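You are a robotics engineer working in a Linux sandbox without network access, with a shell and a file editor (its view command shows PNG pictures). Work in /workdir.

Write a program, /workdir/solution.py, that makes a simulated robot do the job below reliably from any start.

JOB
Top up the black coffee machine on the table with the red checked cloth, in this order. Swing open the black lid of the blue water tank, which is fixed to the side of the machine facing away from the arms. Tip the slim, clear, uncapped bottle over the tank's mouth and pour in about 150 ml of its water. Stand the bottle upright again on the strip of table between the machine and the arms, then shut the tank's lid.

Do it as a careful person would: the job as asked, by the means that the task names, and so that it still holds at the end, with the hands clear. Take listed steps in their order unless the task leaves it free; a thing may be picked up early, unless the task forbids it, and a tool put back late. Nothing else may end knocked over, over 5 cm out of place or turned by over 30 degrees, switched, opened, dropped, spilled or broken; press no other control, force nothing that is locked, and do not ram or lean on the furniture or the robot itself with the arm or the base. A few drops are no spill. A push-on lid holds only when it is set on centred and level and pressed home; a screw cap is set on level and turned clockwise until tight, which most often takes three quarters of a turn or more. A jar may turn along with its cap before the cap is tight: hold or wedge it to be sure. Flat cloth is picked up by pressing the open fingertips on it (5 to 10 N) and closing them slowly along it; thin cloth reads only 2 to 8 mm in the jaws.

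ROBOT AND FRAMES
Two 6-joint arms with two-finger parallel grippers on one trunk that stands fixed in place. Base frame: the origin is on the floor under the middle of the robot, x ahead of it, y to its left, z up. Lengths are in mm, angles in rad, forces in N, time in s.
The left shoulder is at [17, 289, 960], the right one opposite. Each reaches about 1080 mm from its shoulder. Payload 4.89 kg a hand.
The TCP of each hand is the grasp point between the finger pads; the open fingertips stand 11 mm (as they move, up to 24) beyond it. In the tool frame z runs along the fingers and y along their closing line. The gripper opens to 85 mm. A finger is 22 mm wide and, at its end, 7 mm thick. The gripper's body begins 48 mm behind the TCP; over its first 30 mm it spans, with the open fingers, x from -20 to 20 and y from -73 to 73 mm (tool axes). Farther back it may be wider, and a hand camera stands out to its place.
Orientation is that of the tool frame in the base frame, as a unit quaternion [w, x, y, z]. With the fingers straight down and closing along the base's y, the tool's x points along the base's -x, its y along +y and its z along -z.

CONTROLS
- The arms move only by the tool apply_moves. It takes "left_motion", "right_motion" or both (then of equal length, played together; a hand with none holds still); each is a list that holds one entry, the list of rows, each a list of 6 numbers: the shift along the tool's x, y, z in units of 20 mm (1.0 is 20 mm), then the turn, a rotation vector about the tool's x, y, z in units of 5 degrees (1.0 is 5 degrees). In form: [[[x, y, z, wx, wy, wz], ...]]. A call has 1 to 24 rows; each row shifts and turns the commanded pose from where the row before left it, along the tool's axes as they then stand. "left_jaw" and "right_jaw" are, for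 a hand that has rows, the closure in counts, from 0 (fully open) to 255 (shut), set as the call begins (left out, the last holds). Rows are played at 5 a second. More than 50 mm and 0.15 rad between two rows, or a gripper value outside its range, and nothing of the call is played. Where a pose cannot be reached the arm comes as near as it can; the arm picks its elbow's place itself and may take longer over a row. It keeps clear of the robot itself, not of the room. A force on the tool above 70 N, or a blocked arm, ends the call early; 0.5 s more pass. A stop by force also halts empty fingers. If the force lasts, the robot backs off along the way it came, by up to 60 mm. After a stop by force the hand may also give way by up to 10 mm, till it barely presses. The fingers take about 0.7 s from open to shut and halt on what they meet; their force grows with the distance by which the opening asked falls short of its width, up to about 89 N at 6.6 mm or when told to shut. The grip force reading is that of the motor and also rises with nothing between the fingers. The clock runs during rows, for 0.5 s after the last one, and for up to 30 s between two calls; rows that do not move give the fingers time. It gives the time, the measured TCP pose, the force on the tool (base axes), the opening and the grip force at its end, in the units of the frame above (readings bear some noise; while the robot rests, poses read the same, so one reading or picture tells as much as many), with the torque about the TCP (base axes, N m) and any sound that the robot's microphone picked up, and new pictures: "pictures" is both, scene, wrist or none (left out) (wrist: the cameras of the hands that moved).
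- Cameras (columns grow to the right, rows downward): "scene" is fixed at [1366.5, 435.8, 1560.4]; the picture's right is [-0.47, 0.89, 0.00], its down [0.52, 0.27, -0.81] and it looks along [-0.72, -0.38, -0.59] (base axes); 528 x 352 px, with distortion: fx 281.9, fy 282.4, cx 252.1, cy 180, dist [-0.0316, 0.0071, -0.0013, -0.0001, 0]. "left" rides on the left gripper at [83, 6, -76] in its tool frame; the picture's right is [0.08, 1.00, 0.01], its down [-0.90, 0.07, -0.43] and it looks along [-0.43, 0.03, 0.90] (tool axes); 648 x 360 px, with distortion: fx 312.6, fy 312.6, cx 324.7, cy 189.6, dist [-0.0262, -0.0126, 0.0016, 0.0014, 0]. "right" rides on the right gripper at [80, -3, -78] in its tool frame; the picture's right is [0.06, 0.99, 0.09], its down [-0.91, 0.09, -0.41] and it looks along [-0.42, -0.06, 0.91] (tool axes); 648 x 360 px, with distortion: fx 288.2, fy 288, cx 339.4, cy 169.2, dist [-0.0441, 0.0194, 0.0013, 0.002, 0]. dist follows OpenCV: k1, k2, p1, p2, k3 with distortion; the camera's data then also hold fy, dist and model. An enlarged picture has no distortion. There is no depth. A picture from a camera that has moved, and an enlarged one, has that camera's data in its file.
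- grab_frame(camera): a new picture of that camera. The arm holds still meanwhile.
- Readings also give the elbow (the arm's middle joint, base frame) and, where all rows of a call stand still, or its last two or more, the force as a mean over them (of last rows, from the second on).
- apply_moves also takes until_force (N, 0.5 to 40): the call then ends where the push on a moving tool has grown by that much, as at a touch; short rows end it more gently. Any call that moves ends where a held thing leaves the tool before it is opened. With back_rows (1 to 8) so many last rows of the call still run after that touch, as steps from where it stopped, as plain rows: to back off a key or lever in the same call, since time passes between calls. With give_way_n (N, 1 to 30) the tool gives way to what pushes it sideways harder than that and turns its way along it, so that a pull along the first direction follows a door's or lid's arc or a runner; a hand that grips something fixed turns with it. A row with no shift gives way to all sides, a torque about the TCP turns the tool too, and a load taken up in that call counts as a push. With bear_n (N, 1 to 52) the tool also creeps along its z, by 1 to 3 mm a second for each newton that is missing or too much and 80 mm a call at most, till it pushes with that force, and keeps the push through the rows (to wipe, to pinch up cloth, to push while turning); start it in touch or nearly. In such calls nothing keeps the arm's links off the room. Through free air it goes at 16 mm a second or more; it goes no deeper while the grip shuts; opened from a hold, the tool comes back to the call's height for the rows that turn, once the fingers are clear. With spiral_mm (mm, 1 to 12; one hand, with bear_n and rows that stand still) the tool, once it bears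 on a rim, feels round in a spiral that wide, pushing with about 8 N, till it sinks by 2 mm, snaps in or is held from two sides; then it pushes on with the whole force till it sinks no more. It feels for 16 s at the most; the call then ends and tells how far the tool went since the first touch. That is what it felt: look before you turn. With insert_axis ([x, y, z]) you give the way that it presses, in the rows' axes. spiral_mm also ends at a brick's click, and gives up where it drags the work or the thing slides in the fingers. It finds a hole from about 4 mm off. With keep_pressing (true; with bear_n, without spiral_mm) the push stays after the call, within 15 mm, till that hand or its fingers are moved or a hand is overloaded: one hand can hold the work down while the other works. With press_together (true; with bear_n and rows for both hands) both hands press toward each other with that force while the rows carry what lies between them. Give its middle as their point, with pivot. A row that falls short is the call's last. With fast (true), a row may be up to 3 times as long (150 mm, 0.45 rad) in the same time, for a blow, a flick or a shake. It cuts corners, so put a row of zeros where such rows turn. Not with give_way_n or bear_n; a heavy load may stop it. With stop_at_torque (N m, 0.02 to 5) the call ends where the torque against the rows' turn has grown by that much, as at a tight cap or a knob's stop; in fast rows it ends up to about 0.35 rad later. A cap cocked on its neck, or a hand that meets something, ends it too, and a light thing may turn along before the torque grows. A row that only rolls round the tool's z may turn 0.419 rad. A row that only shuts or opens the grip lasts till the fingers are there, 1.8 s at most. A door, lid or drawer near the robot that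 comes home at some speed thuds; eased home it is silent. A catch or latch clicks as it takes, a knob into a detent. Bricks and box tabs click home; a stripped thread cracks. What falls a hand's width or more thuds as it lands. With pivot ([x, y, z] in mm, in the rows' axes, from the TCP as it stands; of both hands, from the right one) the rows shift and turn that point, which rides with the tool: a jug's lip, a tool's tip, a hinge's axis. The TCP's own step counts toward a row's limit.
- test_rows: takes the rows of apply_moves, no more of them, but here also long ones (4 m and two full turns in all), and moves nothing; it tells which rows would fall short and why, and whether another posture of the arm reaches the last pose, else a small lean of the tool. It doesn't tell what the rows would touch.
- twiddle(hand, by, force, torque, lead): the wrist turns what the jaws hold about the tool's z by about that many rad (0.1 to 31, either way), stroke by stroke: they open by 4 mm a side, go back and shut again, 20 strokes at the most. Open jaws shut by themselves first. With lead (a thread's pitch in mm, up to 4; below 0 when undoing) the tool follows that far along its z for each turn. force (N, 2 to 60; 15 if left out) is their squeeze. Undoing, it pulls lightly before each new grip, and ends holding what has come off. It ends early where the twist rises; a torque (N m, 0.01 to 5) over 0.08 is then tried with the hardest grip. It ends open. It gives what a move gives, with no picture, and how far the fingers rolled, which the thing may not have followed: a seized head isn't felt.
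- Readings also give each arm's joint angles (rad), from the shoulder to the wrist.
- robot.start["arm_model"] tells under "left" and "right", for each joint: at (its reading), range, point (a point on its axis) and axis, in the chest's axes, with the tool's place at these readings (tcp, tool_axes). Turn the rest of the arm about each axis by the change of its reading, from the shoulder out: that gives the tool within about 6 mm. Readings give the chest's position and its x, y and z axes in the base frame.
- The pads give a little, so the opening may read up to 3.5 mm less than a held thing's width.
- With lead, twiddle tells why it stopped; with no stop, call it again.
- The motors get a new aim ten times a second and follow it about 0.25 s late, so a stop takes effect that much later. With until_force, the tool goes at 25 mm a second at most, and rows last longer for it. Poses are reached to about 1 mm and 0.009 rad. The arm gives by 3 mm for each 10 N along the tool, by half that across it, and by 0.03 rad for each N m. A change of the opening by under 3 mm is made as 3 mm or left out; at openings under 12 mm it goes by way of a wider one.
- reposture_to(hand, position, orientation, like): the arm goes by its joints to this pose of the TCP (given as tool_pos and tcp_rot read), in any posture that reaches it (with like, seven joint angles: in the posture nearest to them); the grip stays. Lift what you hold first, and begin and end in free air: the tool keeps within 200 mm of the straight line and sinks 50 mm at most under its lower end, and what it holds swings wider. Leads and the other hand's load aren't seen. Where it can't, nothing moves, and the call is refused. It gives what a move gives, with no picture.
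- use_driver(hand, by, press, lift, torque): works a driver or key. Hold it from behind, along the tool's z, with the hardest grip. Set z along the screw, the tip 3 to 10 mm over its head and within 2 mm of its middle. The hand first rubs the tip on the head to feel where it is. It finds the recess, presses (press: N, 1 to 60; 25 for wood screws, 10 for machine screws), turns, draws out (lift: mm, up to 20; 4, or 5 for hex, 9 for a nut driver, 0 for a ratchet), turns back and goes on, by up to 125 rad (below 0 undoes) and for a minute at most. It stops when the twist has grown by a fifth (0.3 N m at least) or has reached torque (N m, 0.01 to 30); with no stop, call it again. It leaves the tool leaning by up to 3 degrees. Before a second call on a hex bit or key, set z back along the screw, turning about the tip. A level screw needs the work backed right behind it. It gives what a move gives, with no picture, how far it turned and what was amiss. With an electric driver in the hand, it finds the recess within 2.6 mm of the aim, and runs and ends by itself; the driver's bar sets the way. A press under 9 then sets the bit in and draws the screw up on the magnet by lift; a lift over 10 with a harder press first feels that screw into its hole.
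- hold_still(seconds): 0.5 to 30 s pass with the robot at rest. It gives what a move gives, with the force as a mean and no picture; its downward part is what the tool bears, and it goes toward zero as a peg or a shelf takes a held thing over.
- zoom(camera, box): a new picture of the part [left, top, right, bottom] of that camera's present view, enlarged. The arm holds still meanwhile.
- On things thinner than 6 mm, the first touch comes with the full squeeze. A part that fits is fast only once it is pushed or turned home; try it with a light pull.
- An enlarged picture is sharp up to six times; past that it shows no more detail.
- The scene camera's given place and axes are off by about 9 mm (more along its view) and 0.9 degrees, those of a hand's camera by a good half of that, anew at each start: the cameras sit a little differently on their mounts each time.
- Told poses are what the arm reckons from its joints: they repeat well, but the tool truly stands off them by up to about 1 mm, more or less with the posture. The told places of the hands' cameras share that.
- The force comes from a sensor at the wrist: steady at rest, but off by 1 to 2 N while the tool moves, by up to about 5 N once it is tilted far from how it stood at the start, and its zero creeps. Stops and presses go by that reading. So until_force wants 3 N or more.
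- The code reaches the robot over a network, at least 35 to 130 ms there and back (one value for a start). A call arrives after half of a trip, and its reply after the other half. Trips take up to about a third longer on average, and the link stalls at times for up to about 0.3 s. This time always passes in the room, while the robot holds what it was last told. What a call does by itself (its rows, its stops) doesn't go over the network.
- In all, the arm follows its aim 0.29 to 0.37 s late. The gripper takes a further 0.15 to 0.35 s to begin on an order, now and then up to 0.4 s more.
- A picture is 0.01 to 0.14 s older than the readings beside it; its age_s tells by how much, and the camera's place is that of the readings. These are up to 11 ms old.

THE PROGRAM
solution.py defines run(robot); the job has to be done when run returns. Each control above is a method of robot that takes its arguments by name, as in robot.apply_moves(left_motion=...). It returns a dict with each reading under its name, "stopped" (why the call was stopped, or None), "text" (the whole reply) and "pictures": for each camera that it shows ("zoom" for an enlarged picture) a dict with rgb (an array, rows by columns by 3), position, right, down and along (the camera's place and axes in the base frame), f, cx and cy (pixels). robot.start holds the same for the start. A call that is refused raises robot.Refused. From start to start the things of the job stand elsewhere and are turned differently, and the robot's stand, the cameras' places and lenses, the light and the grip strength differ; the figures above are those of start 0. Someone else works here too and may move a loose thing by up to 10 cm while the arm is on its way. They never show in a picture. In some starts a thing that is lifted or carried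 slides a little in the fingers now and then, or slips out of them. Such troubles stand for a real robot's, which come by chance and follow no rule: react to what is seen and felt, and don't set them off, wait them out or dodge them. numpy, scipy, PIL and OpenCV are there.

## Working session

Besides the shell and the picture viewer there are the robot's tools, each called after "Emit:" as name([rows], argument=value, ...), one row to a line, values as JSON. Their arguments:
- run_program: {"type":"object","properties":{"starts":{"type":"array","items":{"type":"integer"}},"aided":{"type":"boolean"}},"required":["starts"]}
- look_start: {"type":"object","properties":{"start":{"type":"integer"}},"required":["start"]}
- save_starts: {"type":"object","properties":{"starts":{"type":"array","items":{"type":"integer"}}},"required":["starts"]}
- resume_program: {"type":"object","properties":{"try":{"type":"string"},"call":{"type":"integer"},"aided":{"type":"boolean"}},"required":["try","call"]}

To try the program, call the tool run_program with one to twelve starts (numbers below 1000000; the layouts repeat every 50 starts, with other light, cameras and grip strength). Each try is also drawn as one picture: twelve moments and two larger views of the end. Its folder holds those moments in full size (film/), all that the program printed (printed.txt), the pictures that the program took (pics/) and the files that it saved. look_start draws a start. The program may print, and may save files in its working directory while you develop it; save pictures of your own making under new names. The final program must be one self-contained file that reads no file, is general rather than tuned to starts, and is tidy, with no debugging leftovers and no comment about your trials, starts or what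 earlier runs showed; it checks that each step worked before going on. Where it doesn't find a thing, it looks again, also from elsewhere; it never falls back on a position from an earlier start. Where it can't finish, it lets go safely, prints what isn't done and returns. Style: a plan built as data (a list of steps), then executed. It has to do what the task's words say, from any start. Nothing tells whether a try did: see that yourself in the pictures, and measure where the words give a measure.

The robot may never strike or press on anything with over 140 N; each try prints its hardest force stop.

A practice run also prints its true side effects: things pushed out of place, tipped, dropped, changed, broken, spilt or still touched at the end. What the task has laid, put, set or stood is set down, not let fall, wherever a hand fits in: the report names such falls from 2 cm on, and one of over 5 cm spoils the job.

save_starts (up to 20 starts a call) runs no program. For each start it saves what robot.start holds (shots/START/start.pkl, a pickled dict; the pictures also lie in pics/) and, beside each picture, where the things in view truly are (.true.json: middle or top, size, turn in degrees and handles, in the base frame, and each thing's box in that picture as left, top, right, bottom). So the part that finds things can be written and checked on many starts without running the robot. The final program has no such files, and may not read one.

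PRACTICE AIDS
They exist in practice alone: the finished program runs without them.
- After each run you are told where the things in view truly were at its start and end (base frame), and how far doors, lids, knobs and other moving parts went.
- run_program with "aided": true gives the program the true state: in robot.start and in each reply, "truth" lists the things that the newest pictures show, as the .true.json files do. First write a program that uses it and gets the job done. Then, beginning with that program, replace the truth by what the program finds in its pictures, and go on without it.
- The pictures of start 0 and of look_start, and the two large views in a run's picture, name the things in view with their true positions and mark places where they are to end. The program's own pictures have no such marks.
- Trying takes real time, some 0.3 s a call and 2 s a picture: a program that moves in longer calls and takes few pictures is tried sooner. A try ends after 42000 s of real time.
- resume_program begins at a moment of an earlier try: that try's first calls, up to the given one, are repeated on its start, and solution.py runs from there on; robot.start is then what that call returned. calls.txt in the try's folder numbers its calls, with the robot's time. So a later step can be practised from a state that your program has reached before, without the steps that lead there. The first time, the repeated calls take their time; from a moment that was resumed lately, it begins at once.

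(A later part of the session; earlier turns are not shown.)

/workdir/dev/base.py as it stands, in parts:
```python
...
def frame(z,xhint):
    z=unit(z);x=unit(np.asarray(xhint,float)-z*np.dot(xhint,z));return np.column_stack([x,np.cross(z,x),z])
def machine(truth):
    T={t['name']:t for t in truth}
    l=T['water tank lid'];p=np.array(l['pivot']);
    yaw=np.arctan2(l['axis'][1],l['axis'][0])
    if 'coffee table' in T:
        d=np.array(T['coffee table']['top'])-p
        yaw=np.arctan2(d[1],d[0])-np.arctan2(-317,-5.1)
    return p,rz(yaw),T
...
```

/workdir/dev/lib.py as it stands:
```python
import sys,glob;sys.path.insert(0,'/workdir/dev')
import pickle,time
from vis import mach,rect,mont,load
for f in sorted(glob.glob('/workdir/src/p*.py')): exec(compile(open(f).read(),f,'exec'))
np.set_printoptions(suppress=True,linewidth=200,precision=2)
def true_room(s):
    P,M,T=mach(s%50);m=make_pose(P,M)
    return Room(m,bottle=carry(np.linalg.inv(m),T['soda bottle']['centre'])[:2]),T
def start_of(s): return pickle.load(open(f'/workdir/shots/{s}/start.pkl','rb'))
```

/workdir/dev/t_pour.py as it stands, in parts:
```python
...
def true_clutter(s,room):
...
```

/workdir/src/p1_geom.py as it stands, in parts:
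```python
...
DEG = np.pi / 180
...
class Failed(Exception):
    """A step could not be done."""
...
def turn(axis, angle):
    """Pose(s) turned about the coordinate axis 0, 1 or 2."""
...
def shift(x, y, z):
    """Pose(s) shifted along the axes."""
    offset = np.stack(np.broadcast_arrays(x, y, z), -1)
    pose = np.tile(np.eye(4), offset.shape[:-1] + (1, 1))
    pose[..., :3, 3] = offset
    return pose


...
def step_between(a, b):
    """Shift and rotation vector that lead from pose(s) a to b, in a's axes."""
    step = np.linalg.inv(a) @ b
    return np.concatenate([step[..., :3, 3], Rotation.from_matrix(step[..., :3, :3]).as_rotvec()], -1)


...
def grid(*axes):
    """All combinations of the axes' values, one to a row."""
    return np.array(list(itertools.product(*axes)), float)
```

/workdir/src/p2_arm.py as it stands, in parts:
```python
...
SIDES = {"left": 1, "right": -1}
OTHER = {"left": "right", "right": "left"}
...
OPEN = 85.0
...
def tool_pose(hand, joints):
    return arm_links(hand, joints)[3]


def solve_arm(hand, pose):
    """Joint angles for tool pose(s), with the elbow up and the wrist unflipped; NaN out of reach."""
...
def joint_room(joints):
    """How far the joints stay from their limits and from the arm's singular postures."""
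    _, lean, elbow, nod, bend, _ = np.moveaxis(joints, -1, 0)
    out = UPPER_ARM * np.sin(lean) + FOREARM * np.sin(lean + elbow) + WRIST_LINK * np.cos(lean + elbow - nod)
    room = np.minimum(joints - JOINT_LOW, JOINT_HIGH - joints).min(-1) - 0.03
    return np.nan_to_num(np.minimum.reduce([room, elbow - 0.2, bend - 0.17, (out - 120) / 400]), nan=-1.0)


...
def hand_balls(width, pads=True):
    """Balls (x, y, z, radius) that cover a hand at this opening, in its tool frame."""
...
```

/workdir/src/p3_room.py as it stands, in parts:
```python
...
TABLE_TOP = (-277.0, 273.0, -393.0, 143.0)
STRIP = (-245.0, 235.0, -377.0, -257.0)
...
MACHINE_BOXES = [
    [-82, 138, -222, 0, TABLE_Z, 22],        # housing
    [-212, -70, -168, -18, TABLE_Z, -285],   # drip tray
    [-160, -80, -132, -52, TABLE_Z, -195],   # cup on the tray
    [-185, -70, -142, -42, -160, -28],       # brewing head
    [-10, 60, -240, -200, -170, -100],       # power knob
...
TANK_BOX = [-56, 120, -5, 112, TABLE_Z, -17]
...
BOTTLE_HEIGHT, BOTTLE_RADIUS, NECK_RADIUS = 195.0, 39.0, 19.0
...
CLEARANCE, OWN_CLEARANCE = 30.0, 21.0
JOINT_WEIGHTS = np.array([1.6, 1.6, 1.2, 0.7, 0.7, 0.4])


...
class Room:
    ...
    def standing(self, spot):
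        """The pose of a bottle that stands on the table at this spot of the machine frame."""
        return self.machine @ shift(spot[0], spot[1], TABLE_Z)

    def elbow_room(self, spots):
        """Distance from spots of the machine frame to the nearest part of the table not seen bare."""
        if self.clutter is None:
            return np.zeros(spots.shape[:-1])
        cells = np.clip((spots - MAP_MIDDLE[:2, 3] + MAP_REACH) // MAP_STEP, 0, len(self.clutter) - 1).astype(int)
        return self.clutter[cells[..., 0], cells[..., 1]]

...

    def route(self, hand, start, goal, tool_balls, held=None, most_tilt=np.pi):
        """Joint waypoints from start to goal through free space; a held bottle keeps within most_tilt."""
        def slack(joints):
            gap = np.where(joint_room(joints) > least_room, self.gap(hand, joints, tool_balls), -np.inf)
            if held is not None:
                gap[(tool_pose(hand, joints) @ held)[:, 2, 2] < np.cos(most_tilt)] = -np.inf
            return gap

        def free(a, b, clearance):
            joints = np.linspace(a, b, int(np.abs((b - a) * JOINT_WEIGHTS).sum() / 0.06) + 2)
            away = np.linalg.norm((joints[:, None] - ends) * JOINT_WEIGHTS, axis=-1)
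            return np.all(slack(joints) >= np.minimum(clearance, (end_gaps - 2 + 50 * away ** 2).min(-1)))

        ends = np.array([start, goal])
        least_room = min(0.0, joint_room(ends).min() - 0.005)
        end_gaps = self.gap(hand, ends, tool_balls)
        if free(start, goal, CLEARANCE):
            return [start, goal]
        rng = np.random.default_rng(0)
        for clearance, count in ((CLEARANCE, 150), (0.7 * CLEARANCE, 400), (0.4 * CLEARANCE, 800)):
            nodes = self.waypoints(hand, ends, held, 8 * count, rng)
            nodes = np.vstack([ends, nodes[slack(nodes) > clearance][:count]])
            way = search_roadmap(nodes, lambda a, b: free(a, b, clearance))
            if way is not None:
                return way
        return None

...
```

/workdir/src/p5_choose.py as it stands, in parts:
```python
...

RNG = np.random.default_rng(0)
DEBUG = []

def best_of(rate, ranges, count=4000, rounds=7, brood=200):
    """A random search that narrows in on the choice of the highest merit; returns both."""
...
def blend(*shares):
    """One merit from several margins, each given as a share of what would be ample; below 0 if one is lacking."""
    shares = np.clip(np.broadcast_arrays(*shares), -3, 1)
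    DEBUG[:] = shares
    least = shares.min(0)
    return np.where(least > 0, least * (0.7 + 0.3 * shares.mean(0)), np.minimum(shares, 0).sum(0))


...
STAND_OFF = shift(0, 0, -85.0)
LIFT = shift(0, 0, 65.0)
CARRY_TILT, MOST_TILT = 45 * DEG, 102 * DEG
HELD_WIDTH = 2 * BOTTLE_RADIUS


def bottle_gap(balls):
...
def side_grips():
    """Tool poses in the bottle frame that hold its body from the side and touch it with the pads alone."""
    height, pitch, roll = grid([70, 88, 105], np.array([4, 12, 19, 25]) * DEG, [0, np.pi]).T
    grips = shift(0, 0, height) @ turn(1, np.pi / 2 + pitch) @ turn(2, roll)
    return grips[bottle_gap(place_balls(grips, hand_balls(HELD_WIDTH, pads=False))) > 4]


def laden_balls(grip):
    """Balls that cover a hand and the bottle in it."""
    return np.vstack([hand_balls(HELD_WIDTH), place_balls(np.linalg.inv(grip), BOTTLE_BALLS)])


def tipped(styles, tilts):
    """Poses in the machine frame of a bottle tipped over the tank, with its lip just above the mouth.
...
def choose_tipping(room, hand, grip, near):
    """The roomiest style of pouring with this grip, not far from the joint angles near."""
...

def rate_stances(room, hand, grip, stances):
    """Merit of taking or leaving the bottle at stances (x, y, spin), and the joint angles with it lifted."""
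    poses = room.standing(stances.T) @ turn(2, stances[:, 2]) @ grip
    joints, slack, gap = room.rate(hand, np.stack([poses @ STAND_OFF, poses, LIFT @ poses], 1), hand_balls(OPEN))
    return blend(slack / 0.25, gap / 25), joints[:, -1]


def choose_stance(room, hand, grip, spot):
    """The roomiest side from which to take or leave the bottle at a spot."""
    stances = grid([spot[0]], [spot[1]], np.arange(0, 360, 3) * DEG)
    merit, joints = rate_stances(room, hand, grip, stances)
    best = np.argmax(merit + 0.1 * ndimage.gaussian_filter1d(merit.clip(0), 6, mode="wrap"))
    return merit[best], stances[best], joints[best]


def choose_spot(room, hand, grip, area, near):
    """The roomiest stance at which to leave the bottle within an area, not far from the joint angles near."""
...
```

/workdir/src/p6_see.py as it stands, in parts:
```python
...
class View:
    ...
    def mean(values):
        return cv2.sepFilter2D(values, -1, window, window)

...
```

```bash
cd /workdir && cat >> src/p5_choose.py <<'EOF'


ON_STRIP = (STRIP[0] + 55, STRIP[1] - 55, STRIP[2] + 56, STRIP[3] - 56)
ON_TABLE = (TABLE_TOP[0] + 60, TABLE_TOP[1] - 60, TABLE_TOP[2] + 60, TABLE_TOP[3] - 60)


@dataclass
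class Handling:
    """A way to take the bottle, to pour from it (if tipping is given) and to leave it."""
    merit: float
    hand: str
    grip: np.ndarray
    take: np.ndarray
    leave: np.ndarray
    tipping: np.ndarray = None


def ways_to_move(room, area):
    """Handlings that take the bottle where it stands and leave it within an area."""
    cleared = replace(room, bottle=None, arms={})
    for hand, grip in itertools.product(SIDES, side_grips()):
        taking, take, joints = choose_stance(cleared, hand, grip, room.bottle)
        if taking > 0:
            leaving, leave = choose_spot(cleared, hand, grip, area, joints)
            yield Handling(blend(taking, leaving), hand, grip, take, leave)


def ways_to_pour(room, area):
    """Handlings that take the bottle where it stands, pour, and leave it within an area."""
    cleared = replace(room, bottle=None, arms={})
    for way in ways_to_move(room, area):
        if way.merit > 0:
            joints = rate_stances(cleared, way.hand, way.grip, way.take[None])[1]
            pouring, tipping = choose_tipping(cleared, way.hand, way.grip, joints)
            yield replace(way, merit=blend(way.merit, pouring), tipping=tipping)


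def ways_to_hand_on(room, area):
    """Handlings that leave the bottle at a spot of an area from where some hand can pour with it."""
    cleared = replace(room, bottle=None, arms={})
    spots = []
    for hand, grip in itertools.product(SIDES, side_grips()):
        pouring, tipping = choose_tipping(cleared, hand, grip, PARKED)
        if pouring > 0.3:
            joints = solve_arm(hand, room.machine @ tipped(tipping, CARRY_TILT) @ grip)
            leaving, (x, y, _) = choose_spot(cleared, hand, grip, area, joints)
            spots.append((blend(pouring, leaving), x, y))
    for merit, x, y in sorted(spots, reverse=True)[:3]:
        for way in ways_to_move(room, (x, x, y, y)):
            yield replace(way, merit=blend(way.merit, merit))


PARKED = np.array([-0.7, -0.25, 1.3, 1.0, 1.57, 0.0])


def hidden(eyes, points, boxes):
    """Whether boxes lie between eyes and points, all in one frame."""
    ray = points - eyes + 1e-6
    blocked = np.zeros(ray.shape[:-1], bool)
    for box in np.asarray(boxes, float):
        a, b = (box[0::2] - eyes) / ray, (box[1::2] - eyes) / ray
        blocked |= np.minimum(a, b).max(-1).clip(0) < np.maximum(a, b).min(-1).clip(None, 1)
    return blocked


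def choose_view(room, hand, eye, sights, distances, near, before=()):
    """Joint angles, not far from near, at which a hand's camera has sights (machine frame) in clear view.

    eye is the camera's pose in the tool frame; the view is to differ from the camera poses before.
    """
    def cameras(choices):
        bearing, slant, distance, roll = choices.T
        return (shift(*sights.mean(0)) @ turn(2, bearing) @ turn(1, np.pi - slant) @ turn(2, roll + bearing)
                @ shift(0, 0, -distance) @ turn(0, -6 * DEG))

    def rate(choices):
        poses = cameras(choices)
        joints, slack, gap = room.rate(hand, (room.machine @ poses @ np.linalg.inv(eye))[:, None], hand_balls(OPEN))
        clear = 1 - hidden(poses[:, None, :3, 3], sights, MACHINE_BOXES + [TANK_BOX]).mean(1)
        way = np.linalg.norm(np.nan_to_num(joints[:, 0] - near) * JOINT_WEIGHTS, axis=1)
        steps = [step_between(pose, room.machine @ poses) for pose in before]
        novelty = [np.hypot(step[:, 3], step[:, 4]) / (28 * DEG) for step in steps]
        novelty += [np.abs(step[:, 5]) / (50 * DEG) for step in steps]
        return blend(slack / 0.25, gap / 60, clear / 0.8, *novelty) * (1 - 0.1 * way)

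    merit, choice = best_of(rate, [(-np.pi, np.pi), (5 * DEG, 65 * DEG), distances, (-np.pi, np.pi)], 1500, 3, 100)
    if merit <= 0:
        raise Failed(f"the {hand} hand has no place to look from")
    return solve_arm(hand, room.machine @ cameras(choice) @ np.linalg.inv(eye))
EOF
cat > dev/t_relay.py <<'EOF'
from t_pour import *
name=lambda g:'%d/%d%s'%(g[2,3],round(np.arcsin(-g[2,2])/DEG),'u' if g[2,0]>0 else 'd')
def show(tag,ws):
    t=time.time();w=max(ws,key=lambda w:w.merit,default=None)
    print(s,tag,w and '%.2f %s %s %s %s'%(w.merit,w.hand,name(w.grip),w.take,w.leave),'%.0fs'%(time.time()-t),flush=True);return w
for s in map(int,sys.argv[1:]):
    room,T=true_room(s);room.lid_angles=(80*DEG,);room.clutter=true_clutter(s,room)
    show('direct',ways_to_pour(room,ON_STRIP))
    for area in(ON_STRIP,ON_TABLE):
        w=show('hand on',ways_to_hand_on(room,area))
        if w is None:continue
        r2=replace(room,bottle=w.leave[:2])
        show('  then',ways_to_pour(r2,ON_STRIP))
        w=show('  then table',ways_to_pour(r2,ON_TABLE))
        show('  back',ways_to_move(replace(room,bottle=w.leave[:2]),ON_STRIP))
EOF
cd dev && export OMP_NUM_THREADS=1 OPENBLAS_NUM_THREADS=1 && (python3 t_relay.py 1 25 > /tmp/a.txt & python3 t_relay.py 13 > /tmp/b.txt; wait; cat /tmp/a.txt /tmp/b.txt)
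```

```text
1 direct 0.04 left 105/4d [-171.1  -347.13    1.99] [-190.   -317.15    2.01] 5s
1 hand on 0.17 left 105/25d [-171.1  -347.13    2.04] [ -96.54 -320.83    1.92] 15s
1   then 0.20 right 105/25u [ -96.54 -320.83    2.57] [ -92.21 -313.48    2.53] 5s
1   then table 0.32 right 105/25d [ -96.54 -320.83    2.57] [206.12 -94.02   2.45] 5s
1   back 0.85 left 105/25d [206.12 -94.02   2.41] [-190.   -321.      2.93] 3s
1 hand on 0.70 left 105/19d [-171.1  -347.13    2.3 ] [204.28  83.     2.24] 14s
1   then 0.16 right 105/19d [204.28  83.     2.93] [ -96.48 -320.83    2.63] 4s
1   then table 0.93 right 70/12u [204.28  83.     4.4 ] [211.86  83.     4.41] 6s
1   back 0.82 left 105/25d [211.86  83.     2.36] [-190.   -313.46    2.85] 3s
25 direct 0.09 left 105/12d [-169.74 -278.35    0.89] [-190.   -316.07    0.97] 4s
25 hand on 0.01 left 88/12u [-169.74 -278.35    0.26] [-190.   -314.32    0.23] 16s
25   then 0.06 left 88/19d [-190.   -314.32    0.73] [-190.   -315.77    0.73] 4s
25   then table 0.04 left 70/4u [-190.   -314.32    0.37] [-178.05 -321.09    0.31] 4s
25   back 1.00 left 88/4u [-178.05 -321.09    0.31] [-178.41 -319.87    0.32] 3s
25 hand on -0.29 left 105/25u [-169.74 -278.35    0.42] [213.    83.     2.11] 14s
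25   then 0.01 right 105/19d [213.    83.     4.03] [-190.   -313.41    2.57] 3s
25   then table 0.94 right 105/19u [213.    83.     4.19] [213.    81.55   4.18] 5s
25   back 0.01 right 105/19d [213.    81.55   4.03] [-190.   -314.31    2.57] 2s
13 direct -0.25 left 70/4u [-191.45 -336.35    0.94] [-184.41 -320.08    0.92] 5s
13 hand on 0.28 left 88/12u [-191.45 -336.35    0.94] [-102.39 -319.85    0.71] 15s
13   then 0.38 right 105/19u [-102.39 -319.85    2.57] [-110.7  -321.      2.55] 5s
13   then table 0.48 right 105/19d [-102.39 -319.85    2.57] [213.    36.85   2.21] 5s
13   back 0.85 left 105/25d [213.    36.85   2.36] [-190.   -320.23    2.9 ] 3s
13 hand on 0.77 left 105/19d [-191.45 -336.35    2.3 ] [213.    13.45   2.18] 13s
13   then 0.28 right 105/19u [213.    13.45   4.19] [-100.25 -318.81    2.56] 5s
13   then table 0.93 right 70/19u [213.    13.45   4.19] [213.     2.99   4.22] 7s
13   back 0.87 left 105/25d [213.     2.99   2.25] [-190.   -320.49    2.91] 4s
```

```bash
cd /workdir && python3 - <<'EOF'
s=open('src/p5_choose.py').read()
a=s.index("def rate_stances");b=s.index("PARKED = ")
new='''def choose_stances(room, hand, grip, spots, step):
    """For each spot, the roomiest side from which to take or leave the bottle.

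    Returns the merits, the bottle's spins and the joint angles with the bottle lifted.
    """
    spins = np.arange(0, 2 * np.pi, step)
    poses = (room.standing(spots.T)[:, None] @ turn(2, spins) @ grip).reshape(-1, 4, 4)
    joints, slack, gap = room.rate(hand, np.stack([poses @ STAND_OFF, poses, LIFT @ poses], 1), hand_balls(OPEN))
    merit = blend(slack / 0.25, gap / 25).reshape(len(spots), -1)
    best = np.argmax(merit + 0.1 * ndimage.gaussian_filter1d(merit.clip(0), 0.3 / step, mode="wrap"), 1)
    rows = np.arange(len(spots))
    return merit[rows, best], spins[best], joints[rows * len(spins) + best, -1]


def on_strip(spots):
    """Whether a bottle at these spots stands wholly on the strip."""
    middle, half = np.add(STRIP[0::2], STRIP[1::2]) / 2, np.subtract(STRIP[1::2], STRIP[0::2]) / 2
    return np.all(np.abs(spots - middle) <= half - BOTTLE_RADIUS, axis=-1)


@dataclass
class Leg:
    """One hand's turn with the bottle: it takes it, pours if tipping is given, and leaves it at the spot."""
    hand: str
    grip: np.ndarray
    spot: np.ndarray
    tipping: np.ndarray = None


def choose_legs(room, with_pour):
    """The roomiest way of the bottle onto the strip, by way of the tank if asked.

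    Where no one hand reaches everything, the hands pass the bottle on by standing it on the table.
    """
    spots = grid(np.arange(-195, 216, 25), np.mean(STRIP[2:]) + np.r_[-22, 0:401:40])
    spots = np.vstack([room.bottle, spots[room.elbow_room(spots) > BOTTLE_RADIUS + 3]])
    room = replace(room, bottle=None, arms={})
    holds = list(itertools.product(SIDES, side_grips()))
    merits, _, joints = map(np.array, zip(*(choose_stances(room, *hold, spots, 9 * DEG) for hold in holds)))

    def cost(merit):
        return 1 / np.maximum(merit, 1e-6)

    reach = cost(merits)
    crowding = cost(np.minimum((room.elbow_room(spots) - BOTTLE_RADIUS) / 25, 1))
    way = np.linalg.norm(np.nan_to_num(joints[:, :, None] - joints[:, None]) * JOINT_WEIGHTS, axis=-1)
    moving = reach[:, :, None] + reach[:, None] + crowding + 0.1 * way
    pouring, tippings = np.full_like(moving, 1e7), {}
    for k in range(len(holds) * with_pour):
        merit, tippings[k] = choose_tipping(room, *holds[k], joints[k, 0])
        pouring[k] = moving[k] + 2 * cost(merit)
    count = len(spots)
    graph = np.block([[moving.min(0), pouring.min(0)], [np.zeros((count, count)), moving.min(0)]])
    total, before = dijkstra(graph, indices=0 if with_pour else count, return_predecessors=True)
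    node = count + np.argmin(total[count:] + 1e6 * ~on_strip(spots))
    if total[node] > 1e3 or not on_strip(spots[node - count]):
        raise Failed("the hands have no room to handle the bottle")
    DEBUG[:] = [total[node]]
    legs = []
    while before[node] >= 0:
        pours, a, b = before[node] < count <= node, before[node] % count, node % count
        k = (pouring if pours else moving)[:, a, b].argmin()
        legs.insert(0, Leg(*holds[k], spots[b], tippings[k] if pours else None))
        DEBUG.insert(1, np.r_[merits[k, a], merits[k, b], 1 / crowding[b], 2 / (pouring - moving)[k, a, b]])
        node = before[node]
    return legs


'''
open('src/p5_choose.py','w').write(s[:a]+new+s[b:])
EOF
cat > dev/t_relay.py <<'EOF'
from t_pour import *
name=lambda g:'%d/%d%s'%(g[2,3],round(np.arcsin(-g[2,2])/DEG),'u' if g[2,0]>0 else 'd')
for s in map(int,sys.argv[1:]):
    room,T=true_room(s);room.lid_angles=(80*DEG,);room.clutter=true_clutter(s,room);t=time.time()
    legs=choose_legs(room,True);D=list(DEBUG);print(s,'%.1f'%D[0],'%.0fs'%(time.time()-t),end=' ')
    at=room.bottle
    for l,d in zip(legs,D[1:]):
        r=replace(room,bottle=None,arms={OTHER[l.hand]:PARKED})
        _,sp,q=choose_stances(r,l.hand,l.grip,np.array([at,l.spot]),3*DEG);Q=list(q)
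        if l.tipping is not None:Q.insert(1,solve_arm(l.hand,r.machine@tipped(l.tipping,CARRY_TILT)[0]@l.grip))
        o=[]
        for a,b in zip(Q,Q[1:]):
            t=time.time();w=r.route(l.hand,a,b,laden_balls(l.grip),np.linalg.inv(l.grip),CARRY_TILT+5*DEG)
            o.append('NONE' if w is None else '%d/%.1f/%.0fs'%(len(w),np.linalg.norm(np.diff(w,axis=0)*JOINT_WEIGHTS,axis=1).sum(),time.time()-t))
        print('|',l.hand[0],name(l.grip),l.spot,d,o,end=' ');at=l.spot
    print(flush=True)
EOF
cd dev && export OMP_NUM_THREADS=1 OPENBLAS_NUM_THREADS=1 && (python3 t_relay.py $(seq 0 14) > /tmp/a.txt & python3 t_relay.py $(seq 15 29) > /tmp/b.txt; wait; cat /tmp/a.txt /tmp/b.txt)
```

```text
0 5.3 21s | r 70/19u [-170. -317.] [1.   1.   1.   0.86] ['7/4.9/2s', '5/4.1/3s'] 
1 11.6 17s | l 105/19d [205.  43.] [1. 1. 1. 0.] ['NONE'] | r 105/25d [205.  43.] [1.   1.   1.   0.93] ['4/2.9/1s', '4/2.8/0s'] | l 105/19d [-195. -317.] [1. 1. 1. 0.] ['6/3.8/22s'] 
2 5.4 21s | r 70/19u [-170. -317.] [1.   1.   1.   0.84] ['5/3.9/8s', '5/4.0/7s'] 
3 5.3 21s | r 105/19d [-195. -317.] [1.   1.   1.   0.87] ['5/3.4/1s', '4/3.8/2s'] 
4 5.4 21s | l 70/12u [-170. -317.] [1.   1.   1.   0.84] ['5/3.1/1s', '5/2.9/1s'] 
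5 5.3 22s | l 70/19u [-195. -317.] [1.   1.   1.   0.88] ['3/2.3/1s', '5/2.7/1s'] 
6 5.4 19s | r 105/25d [-195. -317.] [1.   1.   1.   0.84] ['6/4.5/2s', '6/4.4/8s'] 
7 5.5 20s | l 70/19u [-157.27 -332.75] [1.   1.   1.   0.81] ['4/2.5/1s', '4/2.7/1s'] 
8 5.3 21s | l 70/19u [-120. -317.] [1.   1.   1.   0.88] ['4/2.5/1s', '5/3.0/1s'] 
9 5.4 20s | r 105/19d [-120. -317.] [1.   1.   1.   0.85] ['6/4.4/2s', '5/4.0/2s'] 
10 5.6 21s | l 70/19u [-120. -317.] [0.8  1.   1.   0.88] ['6/3.1/1s', '5/2.8/1s'] 
11 5.3 20s | l 70/19u [-145. -317.] [1.   1.   1.   0.88] ['7/3.2/1s', '5/2.9/1s'] 
12 5.3 20s | l 70/19u [-147.15 -315.31] [1.   1.   1.   0.88] ['5/3.0/1s', '5/2.9/1s'] 
13 10.5 17s | l 105/19d [205. -37.] [1. 1. 1. 0.] ['4/3.5/2s'] | r 105/19d [-145. -317.] [1.   0.38 1.   0.85] ['4/2.1/1s', 'NONE'] 
14 5.2 11s | l 105/19d [-195. -317.] [1.   1.   1.   0.92] ['5/3.6/2s', '5/3.1/2s'] 
15 5.3 21s | l 70/19u [-195. -317.] [1.   1.   1.   0.86] ['4/2.4/1s', '6/2.8/1s'] 
16 5.4 21s | l 88/19u [-170. -317.] [1.   1.   1.   0.83] ['6/3.2/1s', '4/2.9/1s'] 
17 5.5 19s | r 105/25d [-170. -317.] [1.   1.   1.   0.81] ['5/4.3/1s', '5/5.1/2s'] 
18 10.5 21s | l 70/12u [-120. -317.] [0.17 1.   1.   0.81] ['5/4.0/2s', '5/3.4/1s'] 
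19 5.3 18s | l 105/25d [-195. -317.] [1.   1.   1.   0.89] ['5/4.0/2s', '4/3.9/2s'] 
20 5.7 15s | l 105/19d [-120. -317.] [0.68 1.   1.   0.91] ['6/3.9/2s', '6/3.7/8s'] 
21 5.4 20s | l 70/19u [-145. -317.] [1.   1.   1.   0.84] ['4/2.9/1s', '5/2.9/1s'] 
22 5.6 21s | l 70/19u [-145. -317.] [0.9  1.   1.   0.82] ['5/2.7/1s', '5/3.0/1s'] 
23 5.3 21s | l 70/19u [-145. -317.] [1.   1.   1.   0.88] ['6/2.8/1s', '5/2.8/1s'] 
24 5.4 21s | r 70/12u [-202.3  -313.48] [1.   1.   1.   0.84] ['6/4.5/24s', 'NONE'] 
25 11.7 21s | l 105/25u [-195.   83.] [1. 1. 1. 0.] ['4/1.6/1s'] | r 105/25d [-195.   83.] [1.   1.   1.   0.84] ['3/2.1/0s', '3/2.1/0s'] | l 105/25u [-170. -317.] [1. 1. 1. 0.] ['4/1.7/0s'] 
26 5.4 22s | l 70/19u [-120. -317.] [0.97 1.   1.   0.85] ['6/2.8/1s', '5/2.8/1s'] 
27 5.3 20s | r 105/19d [-167.11 -306.59] [1.   1.   1.   0.86] ['6/4.2/2s', '5/3.9/2s'] 
28 5.2 13s | l 105/19d [-145. -317.] [1.   1.   1.   0.93] ['5/3.5/2s', '5/3.9/2s'] 
29 5.6 20s | l 105/25d [-120. -317.] [1.   1.   1.   0.78] ['4/3.2/1s', '5/2.9/1s'] 
```

```bash
cd /workdir && python3 - <<'EOF'
s=open('src/p3_room.py').read()
a=s.index("    def route(")
new='''    def route(self, hand, start, goal, tool_balls, grip=None):
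        """Joint waypoints from start to goal through free space; a bottle held by grip stays fairly upright."""
        ends = np.array([start, goal])
        least_room = min(0.02, joint_room(ends).min() - 0.005)
        end_gaps = self.gap(hand, ends, tool_balls)

        def advance(a, b, clearance):
            """The farthest posture that the straight way from a to b reaches."""
            line = np.linspace(a, b, int(np.abs((b - a) * JOINT_WEIGHTS).sum() / 0.05) + 2)
            for first in range(1, len(line), 16):
                joints = line[first:first + 16]
                away = np.linalg.norm((joints[:, None] - ends) * JOINT_WEIGHTS, axis=-1)
                needed = np.minimum(clearance, (end_gaps - 2 + 50 * away ** 2).min(-1))
                free = (self.gap(hand, joints, tool_balls) >= needed) & (joint_room(joints) > least_room)
                if grip is not None:
                    free &= tool_pose(hand, joints)[:, 2, :3] @ grip[2, :3] > np.cos(CARRY_TILT + 5 * DEG)
                if not free.all():
                    return line[first + np.argmin(free) - 1]
            return b

        for clearance in (CLEARANCE, 0.7 * CLEARANCE, 0.4 * CLEARANCE):
            way = connect(start, goal, self.postures(hand, ends, grip), partial(advance, clearance=clearance))
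            if way is not None:
                return way
        raise Failed(f"the {hand} arm finds no free way")

    def postures(self, hand, ends, grip, count=6000):
        """Random postures: around and between two ends, and with the bottle upright anywhere about the machine."""
        share = np.clip(RNG.uniform(-0.5, 1.5, (count, 1)), 0, 1)
        spread = RNG.uniform(0.1, 1.0, (count, 1)) * RNG.normal(size=(count, 6)) / JOINT_WEIGHTS
        joints = ends[0] + share * (ends[1] - ends[0]) + spread
        if grip is not None:
            x, y, z, spin = RNG.uniform([-550, -700, -300, 0], [550, 450, 350, 2 * np.pi], (count, 4)).T
            joints = np.vstack([joints, solve_arm(hand, self.machine @ shift(x, y, z) @ turn(2, spin) @ grip)])
            joints = joints[tool_pose(hand, joints)[:, 2, :3] @ grip[2, :3] > np.cos(CARRY_TILT)]
        return RNG.permutation(joints[joint_room(joints) > 0.05])[:1200]


def connect(start, goal, targets, advance):
    """Grow a tree of free moves from either end toward the targets till the two meet."""
    def grow(tree, target):
        tips = np.array([branch[-1] for branch in tree])
        branch = tree[np.linalg.norm((tips - target) * JOINT_WEIGHTS, axis=1).argmin()]
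        reached = advance(branch[-1], target)
        if reached is not target:
            reached = 0.8 * reached + 0.2 * branch[-1]
        tree.append(branch + [reached])
        return reached

    if advance(start, goal) is goal:
        return [start, goal]
    trees = [[[start]], [[goal]]]
    for k, target in enumerate(targets):
        tip = grow(trees[k % 2], target)
        if grow(trees[1 - k % 2], tip) is tip:
            return shorten(trees[0][-1] + trees[1][-1][-2::-1], advance)
    return None


def shorten(way, advance):
    """Cut the corners of a way wherever that is free."""
    for _ in range(4):
        dense = [q for a, b in zip(way, way[1:]) for q in np.linspace(a, b, 5)[:-1]] + way[-1:]
        here, way = 0, dense[:1]
        while here < len(dense) - 1:
            here = next(k for k in range(len(dense) - 1, here, -1)
                        if k == here + 1 or advance(dense[here], dense[k]) is dense[k])
            way.insert(0, dense[here])
    return way
'''
s=s[:a]+new
s=s.replace("JOINT_WEIGHTS = np.array([1.6, 1.6, 1.2, 0.7, 0.7, 0.4])\n","CARRY_TILT, MOST_TILT = 45 * DEG, 102 * DEG\nJOINT_WEIGHTS = np.array([1.6, 1.6, 1.2, 0.7, 0.7, 0.4])\nRNG = np.random.default_rng(0)\n")
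open('src/p3_room.py','w').write(s)
s=open('src/p5_choose.py').read()
s=s.replace("RNG = np.random.default_rng(0)\n","").replace("CARRY_TILT, MOST_TILT = 45 * DEG, 102 * DEG\n","")
s=s.replace("grid([70, 88, 105], np.array([4, 12, 19, 25]) * DEG","grid([75, 105], np.array([5, 13, 19, 25]) * DEG")
open('src/p5_choose.py','w').write(s)
s=open('dev/t_relay.py').read()
s=s.replace("            t=time.time();w=r.route(l.hand,a,b,laden_balls(l.grip),np.linalg.inv(l.grip),CARRY_TILT+5*DEG)\n","            t=time.time()\n            try:w=r.route(l.hand,a,b,laden_balls(l.grip),l.grip)\n            except Failed:w=None\n")
open('dev/t_relay.py','w').write(s)
EOF
cd dev && export OMP_NUM_THREADS=1 OPENBLAS_NUM_THREADS=1 && (python3 t_relay.py $(seq 0 14) > /tmp/a.txt & python3 t_relay.py $(seq 15 29) > /tmp/b.txt; wait; cat /tmp/a.txt /tmp/b.txt)
```

```text
0 5.4 15s | r 75/19u [-170. -317.] [1.   1.   1.   0.86] ['5/4.7/3s', '5/4.9/1s'] 
1 11.6 12s | l 105/19d [205.  43.] [1. 1. 1. 0.] ['5/5.7/2s'] | r 105/25d [205.  43.] [1.   1.   1.   0.92] ['4/3.2/1s', '3/2.9/0s'] | l 105/19d [-195. -317.] [1. 1. 1. 0.] ['5/7.3/3s'] 
2 5.4 15s | r 75/13u [-170. -317.] [1.   1.   1.   0.83] ['4/4.6/1s', '5/4.3/2s'] 
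3 5.4 15s | r 75/19u [-195. -317.] [1.   1.   1.   0.85] ['5/5.1/3s', '5/3.9/1s'] 
4 5.3 15s | l 75/13u [-120. -317.] [1.   1.   1.   0.87] ['4/3.1/0s', '3/4.0/0s'] 
5 5.4 16s | l 75/19u [-195. -317.] [1.   1.   1.   0.85] ['3/2.4/0s', '3/3.0/0s'] 
6 5.6 13s | r 105/25d [-195. -317.] [1.   1.   1.   0.79] ['5/7.4/2s', '5/4.4/1s'] 
7 5.4 14s | l 75/19u [-157.27 -332.75] [1.   1.   1.   0.84] ['3/2.7/0s', '3/3.1/0s'] 
8 5.4 15s | l 75/19u [-120. -317.] [1.   1.   1.   0.86] ['3/3.2/0s', '3/3.6/0s'] 
9 5.3 14s | r 105/19d [-120. -317.] [1.   1.   1.   0.87] ['5/6.7/1s', '4/7.0/1s'] 
10 5.6 15s | l 75/13u [-120. -317.] [0.92 1.   1.   0.81] ['3/3.0/0s', '3/3.7/0s'] 
11 5.3 14s | l 75/19u [-145. -317.] [1.   1.   1.   0.88] ['3/3.7/0s', '3/3.4/0s'] 
12 5.4 15s | l 75/19u [-147.15 -315.31] [1.   1.   1.   0.84] ['3/2.6/1s', '4/3.4/0s'] 
13 10.5 12s | l 105/19d [205. -37.] [1. 1. 1. 0.] ['4/6.8/1s'] | r 105/19d [-145. -317.] [1.   0.38 1.   0.85] ['4/2.0/0s', '4/7.2/1s'] 
14 5.2 8s | l 105/25d [-195. -317.] [1.   1.   1.   0.92] ['5/3.4/1s', '5/3.2/1s'] 
15 5.3 15s | l 75/19u [-195. -317.] [1.   1.   1.   0.86] ['3/2.6/0s', '3/2.3/0s'] 
16 5.3 15s | l 75/19u [-195. -317.] [1.   1.   1.   0.88] ['3/3.9/0s', '3/2.7/0s'] 
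17 5.5 14s | r 105/25d [-170. -317.] [1.  1.  1.  0.8] ['6/4.1/1s', '4/4.0/2s'] 
18 10.4 15s | l 75/5u [-120. -317.] [0.18 0.75 1.   0.79] ['3/2.9/0s', '3/3.2/0s'] 
19 5.3 13s | l 105/25d [-195. -317.] [1.  1.  1.  0.9] ['4/5.4/1s', '4/4.4/1s'] 
20 5.7 11s | l 105/19d [-120. -317.] [0.68 1.   1.   0.91] ['5/3.8/1s', '6/5.9/2s'] 
21 5.4 15s | l 75/19u [-170. -317.] [1.   1.   1.   0.83] ['3/2.5/0s', '3/2.7/0s'] 
22 5.5 15s | l 75/19u [-145. -317.] [1.   1.   1.   0.81] ['4/3.3/1s', '3/2.8/1s'] 
23 5.4 16s | l 75/19u [-145. -317.] [1.   1.   1.   0.84] ['3/3.2/0s', '3/3.5/0s'] 
24 5.4 15s | r 75/19u [-202.3  -313.48] [1.   1.   1.   0.84] ['6/3.8/3s', '4/4.4/1s'] 
25 11.7 16s | l 105/25u [-195.   83.] [1. 1. 1. 0.] ['3/1.9/0s'] | r 105/25d [-195.   83.] [1.   1.   1.   0.84] ['3/1.5/0s', '3/1.4/1s'] | l 105/25u [-170. -317.] [1. 1. 1. 0.] ['3/1.7/0s'] 
26 5.4 16s | l 75/19u [-120. -317.] [1.   1.   1.   0.87] ['3/2.8/0s', '3/2.8/0s'] 
27 5.4 15s | r 105/19d [-167.11 -306.59] [1.   1.   1.   0.85] ['4/6.6/1s', '5/4.6/1s'] 
28 5.2 9s | l 105/25d [-145. -317.] [1.   1.   1.   0.92] ['4/3.5/1s', '4/4.6/1s'] 
29 5.7 14s | l 105/25d [-120. -317.] [1.   1.   1.   0.76] ['3/3.3/1s', '3/3.5/0s'] 
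```

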